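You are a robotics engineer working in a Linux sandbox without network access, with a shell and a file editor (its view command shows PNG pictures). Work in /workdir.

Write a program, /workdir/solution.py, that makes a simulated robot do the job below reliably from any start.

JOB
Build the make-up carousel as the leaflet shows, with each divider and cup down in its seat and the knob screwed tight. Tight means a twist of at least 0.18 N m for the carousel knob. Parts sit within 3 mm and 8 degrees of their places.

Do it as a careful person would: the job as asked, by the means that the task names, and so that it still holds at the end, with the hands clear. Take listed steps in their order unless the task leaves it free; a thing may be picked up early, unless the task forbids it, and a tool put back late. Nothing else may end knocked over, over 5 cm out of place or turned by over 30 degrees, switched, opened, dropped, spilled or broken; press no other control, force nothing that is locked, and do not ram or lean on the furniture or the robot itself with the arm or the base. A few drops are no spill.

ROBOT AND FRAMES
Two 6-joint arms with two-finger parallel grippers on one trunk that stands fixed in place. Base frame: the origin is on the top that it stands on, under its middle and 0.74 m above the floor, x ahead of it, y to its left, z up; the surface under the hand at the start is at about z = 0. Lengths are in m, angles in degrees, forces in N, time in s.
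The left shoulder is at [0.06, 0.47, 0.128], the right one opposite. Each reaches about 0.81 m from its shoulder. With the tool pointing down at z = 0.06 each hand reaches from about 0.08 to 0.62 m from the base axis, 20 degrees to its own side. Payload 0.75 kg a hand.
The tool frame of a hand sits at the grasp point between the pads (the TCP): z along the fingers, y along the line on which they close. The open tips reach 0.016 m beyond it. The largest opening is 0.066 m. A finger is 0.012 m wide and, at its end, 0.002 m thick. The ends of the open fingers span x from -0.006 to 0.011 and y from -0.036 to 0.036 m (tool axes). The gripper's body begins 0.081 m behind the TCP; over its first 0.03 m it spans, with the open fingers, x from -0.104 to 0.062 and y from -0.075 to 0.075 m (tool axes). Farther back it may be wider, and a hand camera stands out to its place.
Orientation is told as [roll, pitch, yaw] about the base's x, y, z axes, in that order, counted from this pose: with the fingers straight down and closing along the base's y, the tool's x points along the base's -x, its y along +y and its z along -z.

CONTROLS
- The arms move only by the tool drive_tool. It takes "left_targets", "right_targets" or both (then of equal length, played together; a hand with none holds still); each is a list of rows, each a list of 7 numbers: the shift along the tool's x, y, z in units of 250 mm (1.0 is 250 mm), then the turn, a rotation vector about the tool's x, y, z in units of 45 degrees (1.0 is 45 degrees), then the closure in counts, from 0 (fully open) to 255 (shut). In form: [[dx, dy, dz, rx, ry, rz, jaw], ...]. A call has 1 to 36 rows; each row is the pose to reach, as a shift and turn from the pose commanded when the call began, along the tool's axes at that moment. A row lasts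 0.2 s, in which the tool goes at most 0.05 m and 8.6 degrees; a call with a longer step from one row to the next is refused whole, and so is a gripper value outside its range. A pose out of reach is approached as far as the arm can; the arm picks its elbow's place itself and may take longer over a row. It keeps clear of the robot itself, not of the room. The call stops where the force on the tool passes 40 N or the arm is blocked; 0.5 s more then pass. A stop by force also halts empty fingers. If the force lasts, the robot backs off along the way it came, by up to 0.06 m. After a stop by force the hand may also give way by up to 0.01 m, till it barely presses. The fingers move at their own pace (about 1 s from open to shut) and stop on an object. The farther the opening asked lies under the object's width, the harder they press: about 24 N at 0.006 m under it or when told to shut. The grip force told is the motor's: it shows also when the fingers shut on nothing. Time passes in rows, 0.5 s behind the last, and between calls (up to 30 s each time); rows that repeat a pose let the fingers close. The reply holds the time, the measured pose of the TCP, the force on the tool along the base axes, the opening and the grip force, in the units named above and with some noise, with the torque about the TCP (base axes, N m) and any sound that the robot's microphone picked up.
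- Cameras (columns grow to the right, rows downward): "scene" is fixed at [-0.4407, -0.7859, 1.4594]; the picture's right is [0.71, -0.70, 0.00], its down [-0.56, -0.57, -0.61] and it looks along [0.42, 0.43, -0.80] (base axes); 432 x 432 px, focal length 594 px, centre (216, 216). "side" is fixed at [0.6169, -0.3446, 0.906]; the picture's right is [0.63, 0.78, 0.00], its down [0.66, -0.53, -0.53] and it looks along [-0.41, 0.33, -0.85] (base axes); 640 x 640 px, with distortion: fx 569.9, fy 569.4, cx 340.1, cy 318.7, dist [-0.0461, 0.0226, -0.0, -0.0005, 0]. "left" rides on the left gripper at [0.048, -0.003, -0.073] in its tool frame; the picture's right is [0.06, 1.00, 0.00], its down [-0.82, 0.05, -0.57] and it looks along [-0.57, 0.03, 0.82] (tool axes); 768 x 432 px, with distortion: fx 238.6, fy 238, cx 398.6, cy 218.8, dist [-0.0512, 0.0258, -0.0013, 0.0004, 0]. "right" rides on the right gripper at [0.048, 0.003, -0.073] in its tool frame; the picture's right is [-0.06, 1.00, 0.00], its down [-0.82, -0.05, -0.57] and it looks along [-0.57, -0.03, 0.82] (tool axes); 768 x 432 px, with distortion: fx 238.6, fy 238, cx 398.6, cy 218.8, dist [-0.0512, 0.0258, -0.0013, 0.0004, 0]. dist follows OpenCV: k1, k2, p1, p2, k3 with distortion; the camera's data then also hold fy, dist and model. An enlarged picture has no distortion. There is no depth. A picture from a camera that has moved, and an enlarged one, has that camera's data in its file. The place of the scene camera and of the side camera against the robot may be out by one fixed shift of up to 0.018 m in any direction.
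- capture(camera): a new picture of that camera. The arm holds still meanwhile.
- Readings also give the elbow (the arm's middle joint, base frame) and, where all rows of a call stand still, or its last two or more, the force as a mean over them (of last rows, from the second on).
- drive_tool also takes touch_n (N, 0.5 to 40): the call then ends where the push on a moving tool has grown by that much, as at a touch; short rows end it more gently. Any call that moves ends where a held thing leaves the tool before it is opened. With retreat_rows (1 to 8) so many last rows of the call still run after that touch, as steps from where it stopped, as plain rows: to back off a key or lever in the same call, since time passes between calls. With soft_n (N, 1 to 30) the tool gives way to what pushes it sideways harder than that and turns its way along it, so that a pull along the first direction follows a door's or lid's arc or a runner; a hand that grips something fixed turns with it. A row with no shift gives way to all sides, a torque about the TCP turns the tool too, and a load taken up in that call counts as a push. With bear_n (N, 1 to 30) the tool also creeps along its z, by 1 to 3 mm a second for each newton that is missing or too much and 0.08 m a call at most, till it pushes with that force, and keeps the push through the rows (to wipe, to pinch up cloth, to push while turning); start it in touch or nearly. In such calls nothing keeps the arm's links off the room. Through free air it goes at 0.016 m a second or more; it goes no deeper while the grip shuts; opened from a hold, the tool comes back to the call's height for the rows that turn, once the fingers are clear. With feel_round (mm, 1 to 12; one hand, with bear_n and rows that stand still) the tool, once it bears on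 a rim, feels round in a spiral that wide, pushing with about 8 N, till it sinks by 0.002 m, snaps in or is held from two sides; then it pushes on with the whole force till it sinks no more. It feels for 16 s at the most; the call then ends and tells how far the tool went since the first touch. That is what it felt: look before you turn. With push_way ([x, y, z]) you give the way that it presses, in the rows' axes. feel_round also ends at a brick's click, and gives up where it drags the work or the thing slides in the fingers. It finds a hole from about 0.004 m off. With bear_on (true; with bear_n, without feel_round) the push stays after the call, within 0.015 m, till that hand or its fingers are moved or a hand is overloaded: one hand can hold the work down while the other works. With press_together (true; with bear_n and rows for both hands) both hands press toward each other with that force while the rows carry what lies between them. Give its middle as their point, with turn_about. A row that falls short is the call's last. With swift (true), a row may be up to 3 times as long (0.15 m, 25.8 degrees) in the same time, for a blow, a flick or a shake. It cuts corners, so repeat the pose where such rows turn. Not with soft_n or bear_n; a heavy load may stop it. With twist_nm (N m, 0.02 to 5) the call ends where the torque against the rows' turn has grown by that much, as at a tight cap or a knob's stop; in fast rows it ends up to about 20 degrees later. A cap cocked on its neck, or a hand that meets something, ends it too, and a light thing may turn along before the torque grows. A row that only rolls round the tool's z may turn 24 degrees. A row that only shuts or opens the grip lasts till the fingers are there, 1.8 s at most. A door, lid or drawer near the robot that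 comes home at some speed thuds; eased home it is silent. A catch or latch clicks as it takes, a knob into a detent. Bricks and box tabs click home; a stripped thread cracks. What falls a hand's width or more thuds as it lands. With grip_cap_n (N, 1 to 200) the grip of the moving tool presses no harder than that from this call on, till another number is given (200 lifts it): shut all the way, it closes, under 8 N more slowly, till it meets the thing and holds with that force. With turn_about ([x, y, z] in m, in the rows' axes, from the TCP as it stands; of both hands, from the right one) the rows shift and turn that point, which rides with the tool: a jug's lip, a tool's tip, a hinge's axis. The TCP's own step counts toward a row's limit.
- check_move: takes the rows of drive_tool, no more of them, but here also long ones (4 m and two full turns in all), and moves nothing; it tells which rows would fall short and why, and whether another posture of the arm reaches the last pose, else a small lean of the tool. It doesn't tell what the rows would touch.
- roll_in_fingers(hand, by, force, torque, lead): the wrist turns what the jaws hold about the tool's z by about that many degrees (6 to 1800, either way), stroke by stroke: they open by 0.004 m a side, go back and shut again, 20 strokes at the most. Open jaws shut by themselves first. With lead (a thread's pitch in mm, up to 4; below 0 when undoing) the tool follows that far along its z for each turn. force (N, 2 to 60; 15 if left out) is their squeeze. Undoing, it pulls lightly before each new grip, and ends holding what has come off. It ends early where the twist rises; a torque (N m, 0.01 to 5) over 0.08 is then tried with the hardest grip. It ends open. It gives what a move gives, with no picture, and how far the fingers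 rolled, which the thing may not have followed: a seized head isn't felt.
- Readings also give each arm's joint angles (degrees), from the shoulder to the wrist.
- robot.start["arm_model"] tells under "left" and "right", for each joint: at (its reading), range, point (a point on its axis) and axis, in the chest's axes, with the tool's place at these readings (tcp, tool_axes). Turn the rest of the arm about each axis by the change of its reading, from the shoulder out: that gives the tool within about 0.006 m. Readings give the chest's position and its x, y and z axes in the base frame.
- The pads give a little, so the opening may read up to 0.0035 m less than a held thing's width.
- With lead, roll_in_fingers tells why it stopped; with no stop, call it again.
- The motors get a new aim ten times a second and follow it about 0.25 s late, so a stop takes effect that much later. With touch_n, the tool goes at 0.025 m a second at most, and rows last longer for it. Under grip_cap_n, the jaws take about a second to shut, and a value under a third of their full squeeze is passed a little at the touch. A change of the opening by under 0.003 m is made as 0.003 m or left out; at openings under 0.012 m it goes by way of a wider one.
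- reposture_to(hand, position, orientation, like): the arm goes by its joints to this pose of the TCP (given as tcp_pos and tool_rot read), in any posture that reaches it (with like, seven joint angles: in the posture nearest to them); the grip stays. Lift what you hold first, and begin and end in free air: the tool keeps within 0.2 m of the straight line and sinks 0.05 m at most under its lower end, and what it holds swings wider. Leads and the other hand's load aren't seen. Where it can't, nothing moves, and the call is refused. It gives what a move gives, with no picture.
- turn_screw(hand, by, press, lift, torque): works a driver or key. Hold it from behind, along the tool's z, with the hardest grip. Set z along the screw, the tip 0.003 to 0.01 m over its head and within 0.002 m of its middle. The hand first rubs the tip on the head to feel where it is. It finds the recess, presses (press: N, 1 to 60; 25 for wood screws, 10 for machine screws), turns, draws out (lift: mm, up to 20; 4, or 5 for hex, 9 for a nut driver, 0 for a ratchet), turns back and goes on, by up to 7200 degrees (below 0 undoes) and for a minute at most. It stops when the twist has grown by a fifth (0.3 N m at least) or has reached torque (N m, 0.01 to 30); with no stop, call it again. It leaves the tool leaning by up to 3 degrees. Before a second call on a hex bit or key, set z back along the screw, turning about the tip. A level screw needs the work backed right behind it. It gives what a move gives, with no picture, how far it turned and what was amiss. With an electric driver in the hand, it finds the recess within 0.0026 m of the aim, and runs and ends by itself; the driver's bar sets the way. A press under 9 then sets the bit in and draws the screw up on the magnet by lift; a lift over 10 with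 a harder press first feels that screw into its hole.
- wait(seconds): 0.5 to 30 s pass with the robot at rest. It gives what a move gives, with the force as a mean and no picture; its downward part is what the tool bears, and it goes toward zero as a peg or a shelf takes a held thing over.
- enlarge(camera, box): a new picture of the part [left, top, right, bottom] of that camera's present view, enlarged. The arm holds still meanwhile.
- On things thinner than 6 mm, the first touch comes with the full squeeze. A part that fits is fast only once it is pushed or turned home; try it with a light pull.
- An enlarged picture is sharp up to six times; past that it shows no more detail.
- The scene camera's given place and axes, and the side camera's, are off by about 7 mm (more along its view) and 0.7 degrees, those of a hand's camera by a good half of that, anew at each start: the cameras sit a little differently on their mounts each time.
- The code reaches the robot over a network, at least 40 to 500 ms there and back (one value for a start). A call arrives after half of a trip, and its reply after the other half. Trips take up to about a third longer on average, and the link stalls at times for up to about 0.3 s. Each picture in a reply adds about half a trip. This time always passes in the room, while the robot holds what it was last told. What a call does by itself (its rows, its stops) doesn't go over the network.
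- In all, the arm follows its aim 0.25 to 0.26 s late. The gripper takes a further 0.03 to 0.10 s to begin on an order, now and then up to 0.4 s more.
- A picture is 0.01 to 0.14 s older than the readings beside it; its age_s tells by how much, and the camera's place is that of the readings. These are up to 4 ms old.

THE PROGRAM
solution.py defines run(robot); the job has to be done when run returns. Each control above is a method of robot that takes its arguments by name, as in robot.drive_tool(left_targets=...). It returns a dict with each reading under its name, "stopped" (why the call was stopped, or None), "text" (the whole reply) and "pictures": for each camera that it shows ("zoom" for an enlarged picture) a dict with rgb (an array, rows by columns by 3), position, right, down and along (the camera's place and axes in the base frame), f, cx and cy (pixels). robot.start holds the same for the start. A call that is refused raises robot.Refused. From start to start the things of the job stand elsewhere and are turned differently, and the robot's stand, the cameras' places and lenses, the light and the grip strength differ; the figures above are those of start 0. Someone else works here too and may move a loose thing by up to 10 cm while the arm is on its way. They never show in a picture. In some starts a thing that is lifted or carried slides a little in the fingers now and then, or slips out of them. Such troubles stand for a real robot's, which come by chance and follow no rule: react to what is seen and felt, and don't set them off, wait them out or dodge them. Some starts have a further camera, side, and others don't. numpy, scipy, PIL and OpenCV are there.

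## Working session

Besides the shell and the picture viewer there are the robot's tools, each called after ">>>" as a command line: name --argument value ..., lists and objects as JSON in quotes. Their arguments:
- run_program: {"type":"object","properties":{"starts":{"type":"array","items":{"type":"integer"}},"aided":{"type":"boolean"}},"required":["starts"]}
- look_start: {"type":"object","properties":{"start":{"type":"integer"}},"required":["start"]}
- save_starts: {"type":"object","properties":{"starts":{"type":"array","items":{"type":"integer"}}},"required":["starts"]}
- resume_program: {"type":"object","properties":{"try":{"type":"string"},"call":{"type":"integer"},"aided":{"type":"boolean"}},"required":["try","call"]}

Start 0 reads:
time: 0.0
left_tcp_pos: [0.3252, 0.137, 0.2582]
left_tool_rot: [0.7, 0.6, -0.3]
left_force: [0.5, -0.5, 0.5]
left_moment: [0.02, -0.02, 0.02]
left_finger_gap: 0.0661
left_gripper_force: 0.1
left_joint angles: [51.4, 14.8, 0.0, 64.7, 0.1, 101.5, 51.2]
left_elbow: [0.144, 0.3649, 0.4029]
right_tcp_pos: [0.3292, -0.1266, 0.2128]
right_tool_rot: [-0.8, 0.5, 0.3]
right_force: [-0.3, 0.0, 0.0]
right_moment: [-0.01, 0.03, -0.01]
right_finger_gap: 0.0661
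right_gripper_force: 0.1
right_joint angles: [52.0, 16.0, 0.0, 71.7, 0.0, 93.3, 51.6]
right_elbow: [0.1458, -0.36, 0.4]
chest position: [-0.0001, 0.0001, 0.128]
chest axes: [[1.0, 0.0, 0.0], [0.0, 1.0, 0.0], [0.0, 0.0, 1.0]]
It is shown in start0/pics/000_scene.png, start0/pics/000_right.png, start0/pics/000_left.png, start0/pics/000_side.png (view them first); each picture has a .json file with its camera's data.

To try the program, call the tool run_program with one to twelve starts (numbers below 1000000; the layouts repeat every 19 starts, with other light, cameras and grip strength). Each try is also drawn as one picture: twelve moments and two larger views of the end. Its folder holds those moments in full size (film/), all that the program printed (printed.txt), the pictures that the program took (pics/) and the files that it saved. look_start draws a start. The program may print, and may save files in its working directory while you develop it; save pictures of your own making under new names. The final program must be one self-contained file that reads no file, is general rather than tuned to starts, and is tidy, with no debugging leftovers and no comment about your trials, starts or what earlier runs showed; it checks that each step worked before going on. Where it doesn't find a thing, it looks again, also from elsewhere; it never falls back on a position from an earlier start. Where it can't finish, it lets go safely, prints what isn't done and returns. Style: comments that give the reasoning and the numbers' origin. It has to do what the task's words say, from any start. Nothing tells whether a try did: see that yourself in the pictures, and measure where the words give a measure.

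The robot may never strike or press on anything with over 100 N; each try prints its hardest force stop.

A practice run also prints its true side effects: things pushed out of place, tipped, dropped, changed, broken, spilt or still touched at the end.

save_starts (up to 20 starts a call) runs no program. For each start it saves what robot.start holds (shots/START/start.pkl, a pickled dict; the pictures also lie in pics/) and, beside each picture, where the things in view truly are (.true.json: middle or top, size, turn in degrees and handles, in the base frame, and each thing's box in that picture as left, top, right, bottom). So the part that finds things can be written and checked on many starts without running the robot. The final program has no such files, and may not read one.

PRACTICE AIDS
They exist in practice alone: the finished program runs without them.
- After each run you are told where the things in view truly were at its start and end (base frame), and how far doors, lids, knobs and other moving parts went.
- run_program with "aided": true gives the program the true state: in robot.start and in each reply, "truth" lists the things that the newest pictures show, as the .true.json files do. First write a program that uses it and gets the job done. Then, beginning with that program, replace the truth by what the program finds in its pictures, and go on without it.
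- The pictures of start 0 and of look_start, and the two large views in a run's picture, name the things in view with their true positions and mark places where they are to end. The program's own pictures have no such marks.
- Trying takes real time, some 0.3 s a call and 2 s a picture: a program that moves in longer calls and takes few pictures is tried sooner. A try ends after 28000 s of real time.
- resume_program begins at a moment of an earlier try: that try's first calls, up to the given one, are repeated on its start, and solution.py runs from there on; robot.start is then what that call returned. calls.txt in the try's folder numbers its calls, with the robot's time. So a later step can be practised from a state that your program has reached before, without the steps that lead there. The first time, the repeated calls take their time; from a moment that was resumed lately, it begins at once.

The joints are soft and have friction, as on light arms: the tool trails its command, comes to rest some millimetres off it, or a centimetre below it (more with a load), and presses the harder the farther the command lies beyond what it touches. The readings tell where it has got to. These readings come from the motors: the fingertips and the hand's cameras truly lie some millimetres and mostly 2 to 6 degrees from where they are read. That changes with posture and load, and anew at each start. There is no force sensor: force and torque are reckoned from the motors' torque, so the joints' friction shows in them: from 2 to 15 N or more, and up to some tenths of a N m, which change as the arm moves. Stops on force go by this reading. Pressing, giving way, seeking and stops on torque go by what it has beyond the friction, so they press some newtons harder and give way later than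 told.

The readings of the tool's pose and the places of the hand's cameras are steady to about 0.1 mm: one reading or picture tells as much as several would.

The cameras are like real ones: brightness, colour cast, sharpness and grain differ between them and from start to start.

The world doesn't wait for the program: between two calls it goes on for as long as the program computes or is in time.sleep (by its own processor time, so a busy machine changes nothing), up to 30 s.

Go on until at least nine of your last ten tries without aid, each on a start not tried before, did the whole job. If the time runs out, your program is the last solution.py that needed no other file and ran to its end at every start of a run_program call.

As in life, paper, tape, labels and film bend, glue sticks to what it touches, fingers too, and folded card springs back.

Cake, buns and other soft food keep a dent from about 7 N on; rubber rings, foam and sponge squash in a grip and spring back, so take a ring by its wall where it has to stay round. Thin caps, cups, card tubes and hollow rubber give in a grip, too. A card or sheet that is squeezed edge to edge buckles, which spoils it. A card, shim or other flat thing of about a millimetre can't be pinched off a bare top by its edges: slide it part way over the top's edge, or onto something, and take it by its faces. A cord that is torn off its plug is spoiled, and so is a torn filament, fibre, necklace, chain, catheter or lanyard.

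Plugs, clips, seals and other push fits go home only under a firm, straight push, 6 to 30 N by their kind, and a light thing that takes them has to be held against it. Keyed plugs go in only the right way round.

```bash
cd /workdir; ls -laR . | head -50; cat start0/pics/*.json; nproc; free -g; python3 -c "import cv2, scipy, numpy; print(cv2.__version__, scipy.__version__, numpy.__version__)"; pip list 2>/dev/null
```

```text
.:
total 16
drwxr-xr-x  4 agent agent 4096 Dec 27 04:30 .
drwxr-xr-x 22 root  root  4096 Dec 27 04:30 ..
drwxr-xr-x  2 agent agent 4096 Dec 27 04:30 pics
drwxr-xr-x  3 agent agent 4096 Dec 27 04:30 start0

./pics:
total 8
drwxr-xr-x 2 agent agent 4096 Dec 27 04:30 .
drwxr-xr-x 4 agent agent 4096 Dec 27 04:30 ..

./start0:
total 12
drwxr-xr-x 3 agent agent 4096 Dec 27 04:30 .
drwxr-xr-x 4 agent agent 4096 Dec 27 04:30 ..
drwxr-xr-x 2 agent agent 4096 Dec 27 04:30 pics

./start0/pics:
total 1780
drwxr-xr-x 2 agent agent   4096 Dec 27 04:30 .
drwxr-xr-x 3 agent agent   4096 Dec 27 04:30 ..
-rw-r--r-- 1 agent agent    277 Jan  1  1970 000_left.json
-rw-r--r-- 1 agent agent 418758 Jan  1  1970 000_left.png
-rw-r--r-- 1 agent agent    275 Jan  1  1970 000_right.json
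-rw-r--r-- 1 agent agent 451394 Jan  1  1970 000_right.png
-rw-r--r-- 1 agent agent    200 Jan  1  1970 000_scene.json
-rw-r--r-- 1 agent agent 277386 Jan  1  1970 000_scene.png
-rw-r--r-- 1 agent agent    272 Jan  1  1970 000_side.json
-rw-r--r-- 1 agent agent 640093 Jan  1  1970 000_side.png
{"position": [0.2779, 0.1325, 0.3316], "right": [-0.0556, 0.9984, 0.0131], "down": [0.8228, 0.0384, 0.5669], "along": [0.5656, 0.0422, -0.8236], "f": 238.6, "cx": 398.6, "cy": 218.8, "fy": 238.0, "dist": [-0.0512, 0.0258, -0.0013, 0.0004, 0], "model": "radial", "age_s": 0.035}{"position": [0.2826, -0.122, 0.286], "right": [0.0534, 0.9985, -0.0131], "down": [0.822, -0.0365, 0.5684], "along": [0.567, -0.041, -0.8227], "f": 238.6, "cx": 398.6, "cy": 218.8, "fy": 238.0, "dist": [-0.0512, 0.0258, -0.0013, 0.0004, 0], "model": "radial", "age_s": 0.053}{"position": [-0.4407, -0.7859, 1.4594], "right": [0.7134, -0.7008, 0.0], "down": [-0.5577, -0.5678, -0.6054], "along": [0.4243, 0.4319, -0.7959], "f": 593.5, "cx": 216.0, "cy": 216.0, "age_s": 0.113}{"position": [0.6169, -0.3446, 0.906], "right": [0.6268, 0.7792, 0.0], "down": [0.663, -0.5334, -0.5252], "along": [-0.4092, 0.3292, -0.851], "f": 569.9, "cx": 340.1, "cy": 318.7, "fy": 569.4, "dist": [-0.0461, 0.0226, -0.0, -0.0005, 0], "model": "radial", "age_s": 0.064}2
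               total        used        free      shared  buff/cache   available
Mem:               3           0           3           0           0           3
Swap:              0           0           0
4.12.0 1.16.1 2.3.5
```

View /workdir/start0/pics/000_scene.png

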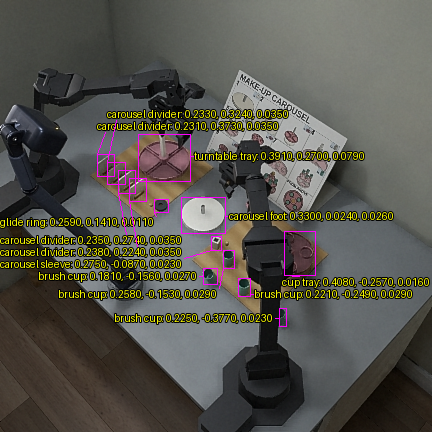

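View /workdir/start0/pics/000_side.png

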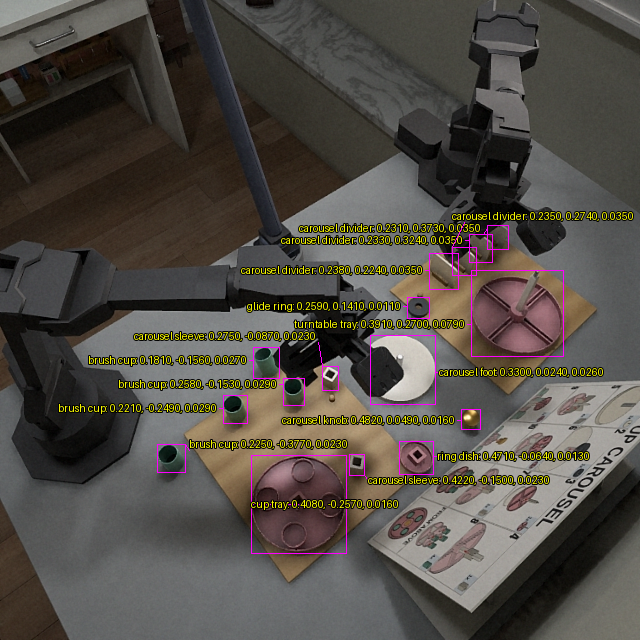

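View /workdir/start0/pics/000_left.png

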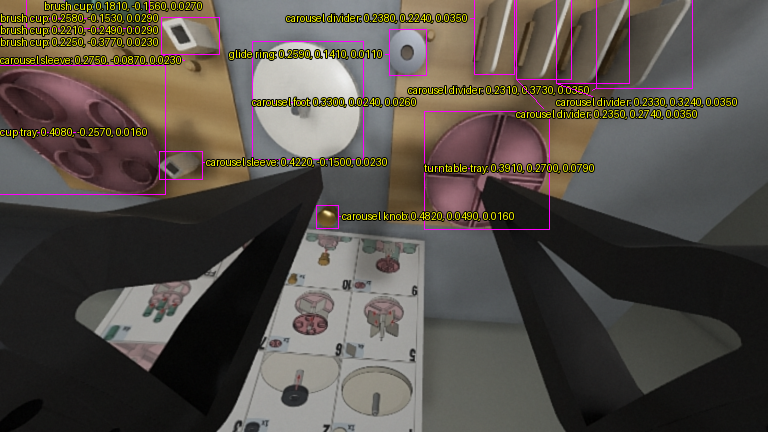

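View /workdir/start0/pics/000_right.png

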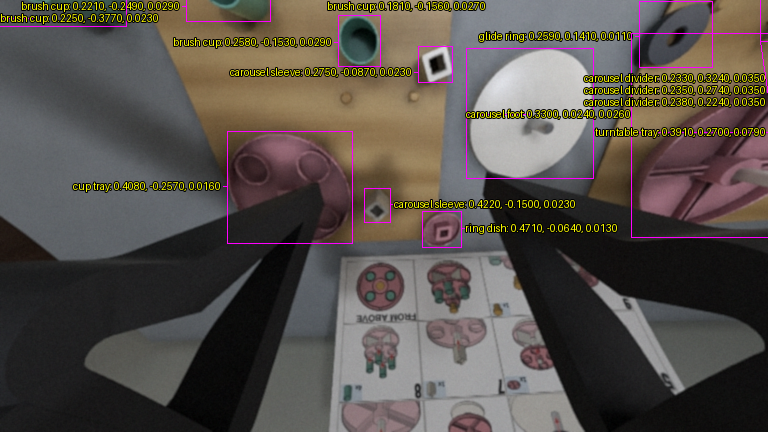

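>>> save_starts --starts '[0,1,2,3,4,5,6,7,8,9,10,11,12,13,14,15,16,17,18]'

```text
shots/0: start.pkl, pics/000_scene.true.json, pics/000_right.true.json, pics/000_left.true.json, pics/000_side.true.json
shots/1: start.pkl, pics/000_scene.true.json, pics/000_right.true.json, pics/000_left.true.json, pics/000_side.true.json
shots/2: start.pkl, pics/000_scene.true.json, pics/000_right.true.json, pics/000_left.true.json, pics/000_side.true.json
shots/3: start.pkl, pics/000_scene.true.json, pics/000_right.true.json, pics/000_left.true.json, pics/000_side.true.json
shots/4: start.pkl, pics/000_scene.true.json, pics/000_right.true.json, pics/000_left.true.json, pics/000_side.true.json
shots/5: start.pkl, pics/000_scene.true.json, pics/000_right.true.json, pics/000_left.true.json, pics/000_side.true.json
shots/6: start.pkl, pics/000_scene.true.json, pics/000_right.true.json, pics/000_left.true.json, pics/000_side.true.json
shots/7: start.pkl, pics/000_scene.true.json, pics/000_right.true.json, pics/000_left.true.json, pics/000_side.true.json
shots/8: start.pkl, pics/000_scene.true.json, pics/000_right.true.json, pics/000_left.true.json, pics/000_side.true.json
shots/9: start.pkl, pics/000_scene.true.json, pics/000_right.true.json, pics/000_left.true.json, pics/000_side.true.json
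shots/10: start.pkl, pics/000_scene.true.json, pics/000_right.true.json, pics/000_left.true.json, pics/000_side.true.json
shots/11: start.pkl, pics/000_scene.true.json, pics/000_right.true.json, pics/000_left.true.json, pics/000_side.true.json
shots/12: start.pkl, pics/000_scene.true.json, pics/000_right.true.json, pics/000_left.true.json, pics/000_side.true.json
shots/13: start.pkl, pics/000_scene.true.json, pics/000_right.true.json, pics/000_left.true.json, pics/000_side.true.json
shots/14: start.pkl, pics/000_scene.true.json, pics/000_right.true.json, pics/000_left.true.json, pics/000_side.true.json
shots/15: start.pkl, pics/000_scene.true.json, pics/000_right.true.json, pics/000_left.true.json, pics/000_side.true.json
shots/16: start.pkl, pics/000_scene.true.json, pics/000_right.true.json, pics/000_left.true.json, pics/000_side.true.json
shots/17: start.pkl, pics/000_scene.true.json, pics/000_right.true.json, pics/000_left.true.json, pics/000_side.true.json
shots/18: start.pkl, pics/000_scene.true.json, pics/000_right.true.json, pics/000_left.true.json, pics/000_side.true.json
```

```bash
cd /workdir; cat shots/0/pics/000_side.true.json; echo; python3 -c "
import pickle
d=pickle.load(open('shots/0/start.pkl','rb'))
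for k,v in d.items():
    if k=='pictures':
        for c,p in v.items(): print(c,{a:(b if a!='rgb' else b.shape) for a,b in p.items()})
    else: print(k,':',v)
"
```

```text
{"time_s": 0.0, "things": [{"name": "carousel foot", "centre": [0.33, 0.024, 0.026], "size": [0.136, 0.136, 0.051], "yaw": -95.0, "tilt": 0, "foot_top_z": [0.0, 0.051], "box": [370, 335, 435, 404]}, {"name": "glide ring", "centre": [0.259, 0.141, 0.011], "size": [0.042, 0.042, 0.009], "yaw": -18.0, "tilt": 0, "foot_top_z": [0.006, 0.015], "box": [407, 297, 429, 318]}, {"name": "turntable tray", "centre": [0.391, 0.27, 0.079], "size": [0.17, 0.17, 0.146], "yaw": -87.0, "tilt": 0, "foot_top_z": [0.006, 0.152], "box": [471, 270, 563, 356]}, {"name": "carousel divider", "centre": [0.231, 0.373, 0.035], "size": [0.063, 0.004, 0.058], "yaw": 3.0, "tilt": 0, "foot_top_z": [0.006, 0.064], "box": [487, 225, 508, 249]}, {"name": "carousel divider", "centre": [0.233, 0.324, 0.035], "size": [0.063, 0.004, 0.058], "yaw": 3.0, "tilt": 0, "foot_top_z": [0.006, 0.064], "box": [469, 234, 492, 262]}, {"name": "carousel divider", "centre": [0.235, 0.274, 0.035], "size": [0.063, 0.004, 0.058], "yaw": 3.0, "tilt": 0, "foot_top_z": [0.006, 0.064], "box": [452, 247, 476, 275]}, {"name": "carousel divider", "centre": [0.238, 0.224, 0.035], "size": [0.063, 0.004, 0.058], "yaw": 3.0, "tilt": 0, "foot_top_z": [0.006, 0.064], "box": [429, 253, 458, 289]}, {"name": "carousel sleeve", "centre": [0.275, -0.087, 0.023], "size": [0.022, 0.022, 0.034], "yaw": -70.0, "tilt": 0, "foot_top_z": [0.006, 0.04], "box": [322, 366, 338, 390]}, {"name": "cup tray", "centre": [0.408, -0.257, 0.016], "size": [0.148, 0.148, 0.02], "yaw": -90.0, "tilt": 0, "foot_top_z": [0.006, 0.026], "box": [251, 455, 346, 553]}, {"name": "brush cup", "centre":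 [0.181, -0.156, 0.027], "size": [0.032, 0.032, 0.046], "yaw": 139.0, "tilt": 19, "foot_top_z": [-0.003, 0.056], "box": [253, 347, 279, 378]}, {"name": "brush cup", "centre": [0.258, -0.153, 0.029], "size": [0.032, 0.032, 0.046], "yaw": -70.0, "tilt": 0, "foot_top_z": [0.006, 0.052], "box": [283, 378, 304, 405]}, {"name": "brush cup", "centre": [0.221, -0.249, 0.029], "size": [0.032, 0.032, 0.046], "yaw": 169.0, "tilt": 0, "foot_top_z": [0.006, 0.052], "box": [223, 395, 247, 423]}, {"name": "brush cup", "centre": [0.225, -0.377, 0.023], "size": [0.032, 0.032, 0.046], "yaw": 96.0, "tilt": 0, "foot_top_z": [0.0, 0.046], "box": [157, 444, 185, 472]}, {"name": "carousel sleeve", "centre": [0.422, -0.15, 0.023], "size": [0.022, 0.022, 0.034], "yaw": 131.0, "tilt": 0, "foot_top_z": [0.006, 0.04], "box": [349, 454, 364, 475]}, {"name": "ring dish", "centre": [0.471, -0.064, 0.013], "size": [0.056, 0.056, 0.016], "yaw": -179.0, "tilt": 10, "foot_top_z": [0.0, 0.026], "box": [399, 441, 433, 474]}, {"name": "carousel knob", "centre": [0.482, 0.049, 0.016], "size": [0.03, 0.03, 0.031], "yaw": 162.0, "tilt": 0, "foot_top_z": [0.0, 0.031], "box": [461, 409, 480, 429]}]}
stopped : None
text : time: 0.0
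left_tcp_pos: [0.3252, 0.137, 0.2582]
left_tool_rot: [0.7, 0.6, -0.3]
left_force: [0.5, -0.5, 0.5]
left_moment: [0.02, -0.02, 0.02]
left_finger_gap: 0.0661
left_gripper_force: 0.1
left_joint angles: [51.4, 14.8, 0.0, 64.7, 0.1, 101.5, 51.2]
left_elbow: [0.144, 0.3649, 0.4029]
right_tcp_pos: [0.3292, -0.1266, 0.2128]
right_tool_rot: [-0.8, 0.5, 0.3]
right_force: [-0.3, 0.0, 0.0]
right_moment: [-0.01, 0.03, -0.01]
right_finger_gap: 0.0661
right_gripper_force: 0.1
right_joint angles: [52.0, 16.0, 0.0, 71.7, 0.0, 93.3, 51.6]
right_elbow: [0.1458, -0.36, 0.4]
chest position: [-0.0001, 0.0001, 0.128]
chest axes: [[1.0, 0.0, 0.0], [0.0, 1.0, 0.0], [0.0, 0.0, 1.0]]
time : 0.0
left_tcp_pos : [0.3252, 0.137, 0.2582]
left_tool_rot : [0.7, 0.6, -0.3]
left_force : [0.5, -0.5, 0.5]
left_moment : [0.02, -0.02, 0.02]
left_finger_gap : 0.0661
left_gripper_force : 0.1
left_joint angles : [51.4, 14.8, 0.0, 64.7, 0.1, 101.5, 51.2]
left_elbow : [0.144, 0.3649, 0.4029]
right_tcp_pos : [0.3292, -0.1266, 0.2128]
right_tool_rot : [-0.8, 0.5, 0.3]
right_force : [-0.3, 0.0, 0.0]
right_moment : [-0.01, 0.03, -0.01]
right_finger_gap : 0.0661
right_gripper_force : 0.1
right_joint angles : [52.0, 16.0, 0.0, 71.7, 0.0, 93.3, 51.6]
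right_elbow : [0.1458, -0.36, 0.4]
chest position : [-0.0001, 0.0001, 0.128]
chest axes : [[1.0, 0.0, 0.0], [0.0, 1.0, 0.0], [0.0, 0.0, 1.0]]
scene {'position': array([-0.4407, -0.7859,  1.4594]), 'right': array([ 0.7134, -0.7008,  0.    ]), 'down': array([-0.5577, -0.5678, -0.6054]), 'along': array([ 0.4243,  0.4319, -0.7959]), 'f': 593.5, 'cx': 216.0, 'cy': 216.0, 'age_s': 0.113, 'rgb': (432, 432, 3)}
right {'position': array([ 0.2826, -0.122 ,  0.286 ]), 'right': array([ 0.0534,  0.9985, -0.0131]), 'down': array([ 0.822 , -0.0365,  0.5684]), 'along': array([ 0.567 , -0.041 , -0.8227]), 'f': 238.6, 'cx': 398.6, 'cy': 218.8, 'fy': 238.0, 'dist': array([-0.0512,  0.0258, -0.0013,  0.0004,  0.    ]), 'model': 'radial', 'age_s': 0.053, 'rgb': (432, 768, 3)}
left {'position': array([0.2779, 0.1325, 0.3316]), 'right': array([-0.0556,  0.9984,  0.0131]), 'down': array([0.8228, 0.0384, 0.5669]), 'along': array([ 0.5656,  0.0422, -0.8236]), 'f': 238.6, 'cx': 398.6, 'cy': 218.8, 'fy': 238.0, 'dist': array([-0.0512,  0.0258, -0.0013,  0.0004,  0.    ]), 'model': 'radial', 'age_s': 0.035, 'rgb': (432, 768, 3)}
side {'position': array([ 0.6169, -0.3446,  0.906 ]), 'right': array([0.6268, 0.7792, 0.    ]), 'down': array([ 0.663 , -0.5334, -0.5252]), 'along': array([-0.4092,  0.3292, -0.851 ]), 'f': 569.9, 'cx': 340.1, 'cy': 318.7, 'fy': 569.4, 'dist': array([-0.0461,  0.0226, -0.    , -0.0005,  0.    ]), 'model': 'radial', 'age_s': 0.064, 'rgb': (640, 640, 3)}
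arm_model : {'left': {'at': [51.45, 14.77, 0.0, 64.65, 0.1, 101.51, 51.15], 'range': [[-175.0, 175.0], [-104.0, 70.0], [0.0, 0.0], [2.0, 178.0], [-175.0, 175.0], [-105.0, 126.0], [-175.0, 175.0]], 'point': [[0.06, 0.47, -0.048], [0.06, 0.47, 0.0], [0.06, 0.47, 0.0], [0.1436, 0.3651, 0.2749], [0.2661, 0.2114, 0.3116], [0.3274, 0.1345, 0.33], [0.3262, 0.1357, 0.2253]], 'axis': [[0.0, 0.0, -1.0], [0.782, 0.6232, 0.0], [0.0, 0.0, 0.0], [0.782, 0.6232, 0.0], [-0.6127, 0.7687, -0.1835], [0.7822, 0.623, -0.0017], [0.0115, -0.0117, 0.9999]], 'slides': [False, False, False, False, False, False, False], 'tcp': [0.3252, 0.1369, 0.1303], 'tool_axes': [[-0.9999, 0.0046, 0.0107], [0.0047, 0.9999, 0.0117], [-0.0107, 0.0117, -0.9999]]}, 'right': {'at': [51.95, 15.98, 0.0, 71.66, -0.02, 93.34, 51.56], 'range': [[-175.0, 175.0], [-104.0, 70.0], [0.0, 0.0], [2.0, 178.0], [-175.0, 175.0], [-105.0, 126.0], [-175.0, 175.0]], 'point': [[0.06, -0.47, -0.048], [0.06, -0.47, 0.0], [0.06, -0.47, 0.0], [0.1462, -0.3599, 0.2721], [0.2693, -0.2025, 0.2803], [0.3309, -0.1238, 0.2845], [0.3299, -0.1253, 0.1797]], 'axis': [[0.0, 0.0, 1.0], [-0.7875, 0.6163, 0.0], [0.0, 0.0, 0.0], [-0.7875, 0.6163, 0.0], [0.6158, 0.7868, 0.0413], [-0.7875, 0.6163, -0.0004], [-0.0101, -0.0136, -0.9999]], 'slides': [False, False, False, False, False, False, False], 'tcp': [0.329, -0.1266, 0.0847], 'tool_axes': [[-0.9999, -0.006, 0.0094], [-0.0061, 0.9999, -0.0135], [-0.0093, -0.0136, -0.9999]]}}
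```

```bash
cd /workdir; cat > solution.py <<'E'
def run(robot):
    import numpy as np
    from PIL import Image
    r=robot.enlarge(camera="scene", box=[200,60,360,220])
    print(r['text'])
    r=robot.enlarge(camera="scene", box=[205,65,285,145])
    r=robot.enlarge(camera="scene", box=[270,95,350,175])
    r=robot.enlarge(camera="side", box=[360,370,640,640])
    r=robot.enlarge(camera="side", box=[360,480,500,620])
    r=robot.enlarge(camera="side", box=[430,430,570,570])
    r=robot.enlarge(camera="side", box=[500,380,640,520])
    r=robot.enlarge(camera="left", box=[240,230,440,430])
    r=robot.enlarge(camera="right", box=[325,245,525,432])
    r=robot.enlarge(camera="side", box=[420,210,600,390])
    r=robot.enlarge(camera="side", box=[220,400,440,580])
    print({k:v for k,v in r.items() if k!='pictures'})
    print({k:(v if k!='rgb' else v.shape) for k,v in r['pictures']['zoom'].items()})
E
```

```text
(no output)
```

>>> run_program --starts '[0]' --aided true

```text
start 0: the program ran to its end; ended at 8 s after 11 calls; force stops 0; side effects: none; picture: runs/002_start0/film.png
truly, at the start (base frame, m): carousel foot middle [0.33, 0.024, 0.026], turned -95.0 degrees; glide ring middle [0.259, 0.141, 0.011], turned -18.0 degrees; turntable tray middle [0.391, 0.27, 0.079], turned -87.0 degrees; carousel divider middle [0.231, 0.373, 0.035], turned 3.0 degrees; carousel divider middle [0.233, 0.324, 0.035], turned 3.0 degrees; carousel divider middle [0.235, 0.274, 0.035], turned 3.0 degrees; carousel divider middle [0.238, 0.224, 0.035], turned 3.0 degrees; carousel sleeve middle [0.275, -0.087, 0.023], turned -70.0 degrees; cup tray middle [0.408, -0.257, 0.016], turned -90.0 degrees; brush cup middle [0.181, -0.156, 0.027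], turned 139.0 degrees; brush cup middle [0.258, -0.153, 0.029], turned -70.0 degrees; brush cup middle [0.221, -0.249, 0.029], turned 169.0 degrees; brush cup middle [0.225, -0.377, 0.023], turned 96.0 degrees; carousel sleeve middle [0.422, -0.15, 0.023], turned 131.0 degrees; ring dish middle [0.471, -0.064, 0.013], turned -179.0 degrees; carousel knob middle [0.482, 0.049, 0.016], turned 162.0 degrees
truly, at the end (base frame, m): carousel foot middle [0.33, 0.024, 0.026], turned -95.0 degrees; glide ring middle [0.259, 0.141, 0.011], turned -18.0 degrees; turntable tray middle [0.391, 0.27, 0.079], turned -87.0 degrees; carousel divider middle [0.231, 0.373, 0.035], turned 3.0 degrees; carousel divider middle [0.233, 0.324, 0.035], turned 3.0 degrees; carousel divider middle [0.235, 0.274, 0.035], turned 3.0 degrees; carousel divider middle [0.238, 0.224, 0.035], turned 3.0 degrees; carousel sleeve middle [0.275, -0.087, 0.023], turned -70.0 degrees; cup tray middle [0.408, -0.257, 0.016], turned -90.0 degrees; brush cup middle [0.181, -0.156, 0.027], turned 139.0 degrees; brush cup middle [0.258, -0.153, 0.029], turned -70.0 degrees; brush cup middle [0.221, -0.249, 0.029], turned 169.0 degrees; brush cup middle [0.225, -0.377, 0.023], turned 96.0 degrees; carousel sleeve middle [0.422, -0.15, 0.023], turned 131.0 degrees; ring dish middle [0.471, -0.064, 0.013], turned -179.0 degrees; carousel knob middle [0.482, 0.049, 0.016], turned 162.0 degrees
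136, 0.136, 0.051], 'yaw': -95.0, 'tilt': 0, 'foot_top_z': [0.0, 0.051]}, {'name': 'glide ring', 'centre': [0.259, 0.141, 0.011], 'size': [0.042, 0.042, 0.009], 'yaw': -18.0, 'tilt': 0, 'foot_top_z': [0.006, 0.015]}, {'name': 'turntable tray', 'centre': [0.391, 0.27, 0.079], 'size': [0.17, 0.17, 0.146], 'yaw': -87.0, 'tilt': 0, 'foot_top_z': [0.006, 0.152]}, {'name': 'carousel divider', 'centre': [0.231, 0.373, 0.035], 'size': [0.063, 0.004, 0.058], 'yaw': 3.0, 'tilt': 0, 'foot_top_z': [0.006, 0.064]}, {'name': 'carousel divider', 'centre': [0.233, 0.324, 0.035], 'size': [0.063, 0.004, 0.058], 'yaw': 3.0, 'tilt': 0, 'foot_top_z': [0.006, 0.064]}, {'name': 'carousel divider', 'centre': [0.235, 0.274, 0.035], 'size': [0.063, 0.004, 0.058], 'yaw': 3.0, 'tilt': 0, 'foot_top_z': [0.006, 0.064]}, {'name': 'carousel divider', 'centre': [0.238, 0.224, 0.035], 'size': [0.063, 0.004, 0.058], 'yaw': 3.0, 'tilt': 0, 'foot_top_z': [0.006, 0.064]}, {'name': 'carousel sleeve', 'centre': [0.275, -0.087, 0.023], 'size': [0.022, 0.022, 0.034], 'yaw': -70.0, 'tilt': 0, 'foot_top_z': [0.006, 0.04]}, {'name': 'cup tray', 'centre': [0.408, -0.257, 0.016], 'size': [0.148, 0.148, 0.02], 'yaw': -90.0, 'tilt': 0, 'foot_top_z': [0.006, 0.026]}, {'name': 'brush cup', 'centre': [0.181, -0.156, 0.027], 'size': [0.032, 0.032, 0.046], 'yaw': 139.0, 'tilt': 19, 'foot_top_z': [-0.003, 0.056]}, {'name': 'brush cup', 'centre': [0.258, -0.153, 0.029], 'size': [0.032, 0.032, 0.046], 'yaw': -70.0, 'tilt': 0, 'foot_top_z': [0.006, 0.052]}, {'name': 'brush cup', 'centre': [0.221, -0.249, 0.029], 'size': [0.032, 0.032, 0.046], 'yaw': 169.0, 'tilt': 0, 'foot_top_z': [0.006, 0.052]}, {'name': 'brush cup', 'centre': [0.225, -0.377, 0.023], 'size': [0.032, 0.032, 0.046], 'yaw': 96.0, 'tilt': 0, 'foot_top_z': [0.0, 0.046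]}, {'name': 'carousel sleeve', 'centre': [0.422, -0.15, 0.023], 'size': [0.022, 0.022, 0.034], 'yaw': 131.0, 'tilt': 0, 'foot_top_z': [0.006, 0.04]}, {'name': 'ring dish', 'centre': [0.471, -0.064, 0.013], 'size': [0.056, 0.056, 0.016], 'yaw': -179.0, 'tilt': 10, 'foot_top_z': [0.0, 0.026]}, {'name': 'carousel knob', 'centre': [0.482, 0.049, 0.016], 'size': [0.03, 0.03, 0.031], 'yaw': 162.0, 'tilt': 0, 'foot_top_z': [0.0, 0.031]}]}
{'position': array([ 0.6169, -0.3446,  0.906 ]), 'right': array([0.6268, 0.7792, 0.    ]), 'down': array([ 0.663 , -0.5334, -0.5252]), 'along': array([-0.4092,  0.3292, -0.851 ]), 'f': 1640.6, 'cx': 349.1, 'cy': -177.7, 'age_s': 0.102, 'rgb': (640, 640, 3)}
```

```bash
cd /workdir; ls -R runs | head -80; cat runs/002_start0/calls.txt; head -c 1500 runs/002_start0/printed.txt
```

```text
runs:
002_start0

runs/002_start0:
calls.txt
film
film.png
pics
printed.txt
solution.py

runs/002_start0/film:
00_0s.png
01_0s.png
02_0s.png
03_5s.png
04_5s.png
05_5s.png
06_5s.png
07_5s.png
08_5s.png
09_8s.png
10_8s.png
11_8s.png

runs/002_start0/pics:
000_left.json
000_left.png
000_right.json
000_right.png
000_scene.json
000_scene.png
000_side.json
000_side.png
001_zoom.json
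001_zoom.png
002_zoom.json
002_zoom.png
003_zoom.json
003_zoom.png
004_zoom.json
004_zoom.png
005_zoom.json
005_zoom.png
006_zoom.json
006_zoom.png
007_zoom.json
007_zoom.png
009_zoom.json
009_zoom.png
010_zoom.json
010_zoom.png
011_zoom.json
011_zoom.png
012_zoom.json
012_zoom.png
1 0.3 s enlarge
2 1.1 s enlarge
3 1.9 s enlarge
4 2.6 s enlarge
5 3.4 s enlarge
6 4.2 s enlarge
7 5.1 s enlarge
8 5.8 s enlarge
9 6.6 s enlarge
10 7.3 s enlarge
11 8.0 s enlarge
2.70 times; it has an f, cx and cy of its own
{'stopped': None, 'text': '2.88 times; it has an f, cx and cy of its own', '2.88 times; it has an f, cx and cy of its own': '', 'truth': [{'name': 'carousel foot', 'centre': [0.33, 0.024, 0.026], 'size': [0.136, 0.136, 0.051], 'yaw': -95.0, 'tilt': 0, 'foot_top_z': [0.0, 0.051]}, {'name': 'glide ring', 'centre': [0.259, 0.141, 0.011], 'size': [0.042, 0.042, 0.009], 'yaw': -18.0, 'tilt': 0, 'foot_top_z': [0.006, 0.015]}, {'name': 'turntable tray', 'centre': [0.391, 0.27, 0.079], 'size': [0.17, 0.17, 0.146], 'yaw': -87.0, 'tilt': 0, 'foot_top_z': [0.006, 0.152]}, {'name': 'carousel divider', 'centre': [0.231, 0.373, 0.035], 'size': [0.063, 0.004, 0.058], 'yaw': 3.0, 'tilt': 0, 'foot_top_z': [0.006, 0.064]}, {'name': 'carousel divider', 'centre': [0.233, 0.324, 0.035], 'size': [0.063, 0.004, 0.058], 'yaw': 3.0, 'tilt': 0, 'foot_top_z': [0.006, 0.064]}, {'name': 'carousel divider', 'centre': [0.235, 0.274, 0.035], 'size': [0.063, 0.004, 0.058], 'yaw': 3.0, 'tilt': 0, 'foot_top_z': [0.006, 0.064]}, {'name': 'carousel divider', 'centre': [0.238, 0.224, 0.035], 'size': [0.063, 0.004, 0.058], 'yaw': 3.0, 'tilt': 0, 'foot_top_z': [0.006, 0.064]}, {'name': 'carousel sleeve', 'centre': [0.275, -0.087, 0.023], 'size': [0.022, 0.022, 0.034], 'yaw': -70.0, 'tilt': 0, 'foot_top_z': [0.006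, 0.04]}, {'name': 'cup tray', 'centre': [0.408, -0.257, 0.016], 'size': [0.148, 0.148, 0.02], 'yaw': -90.0, 'tilt': 0, 'foot_top_z': [0.006, 0.026]}, {'name': 
```

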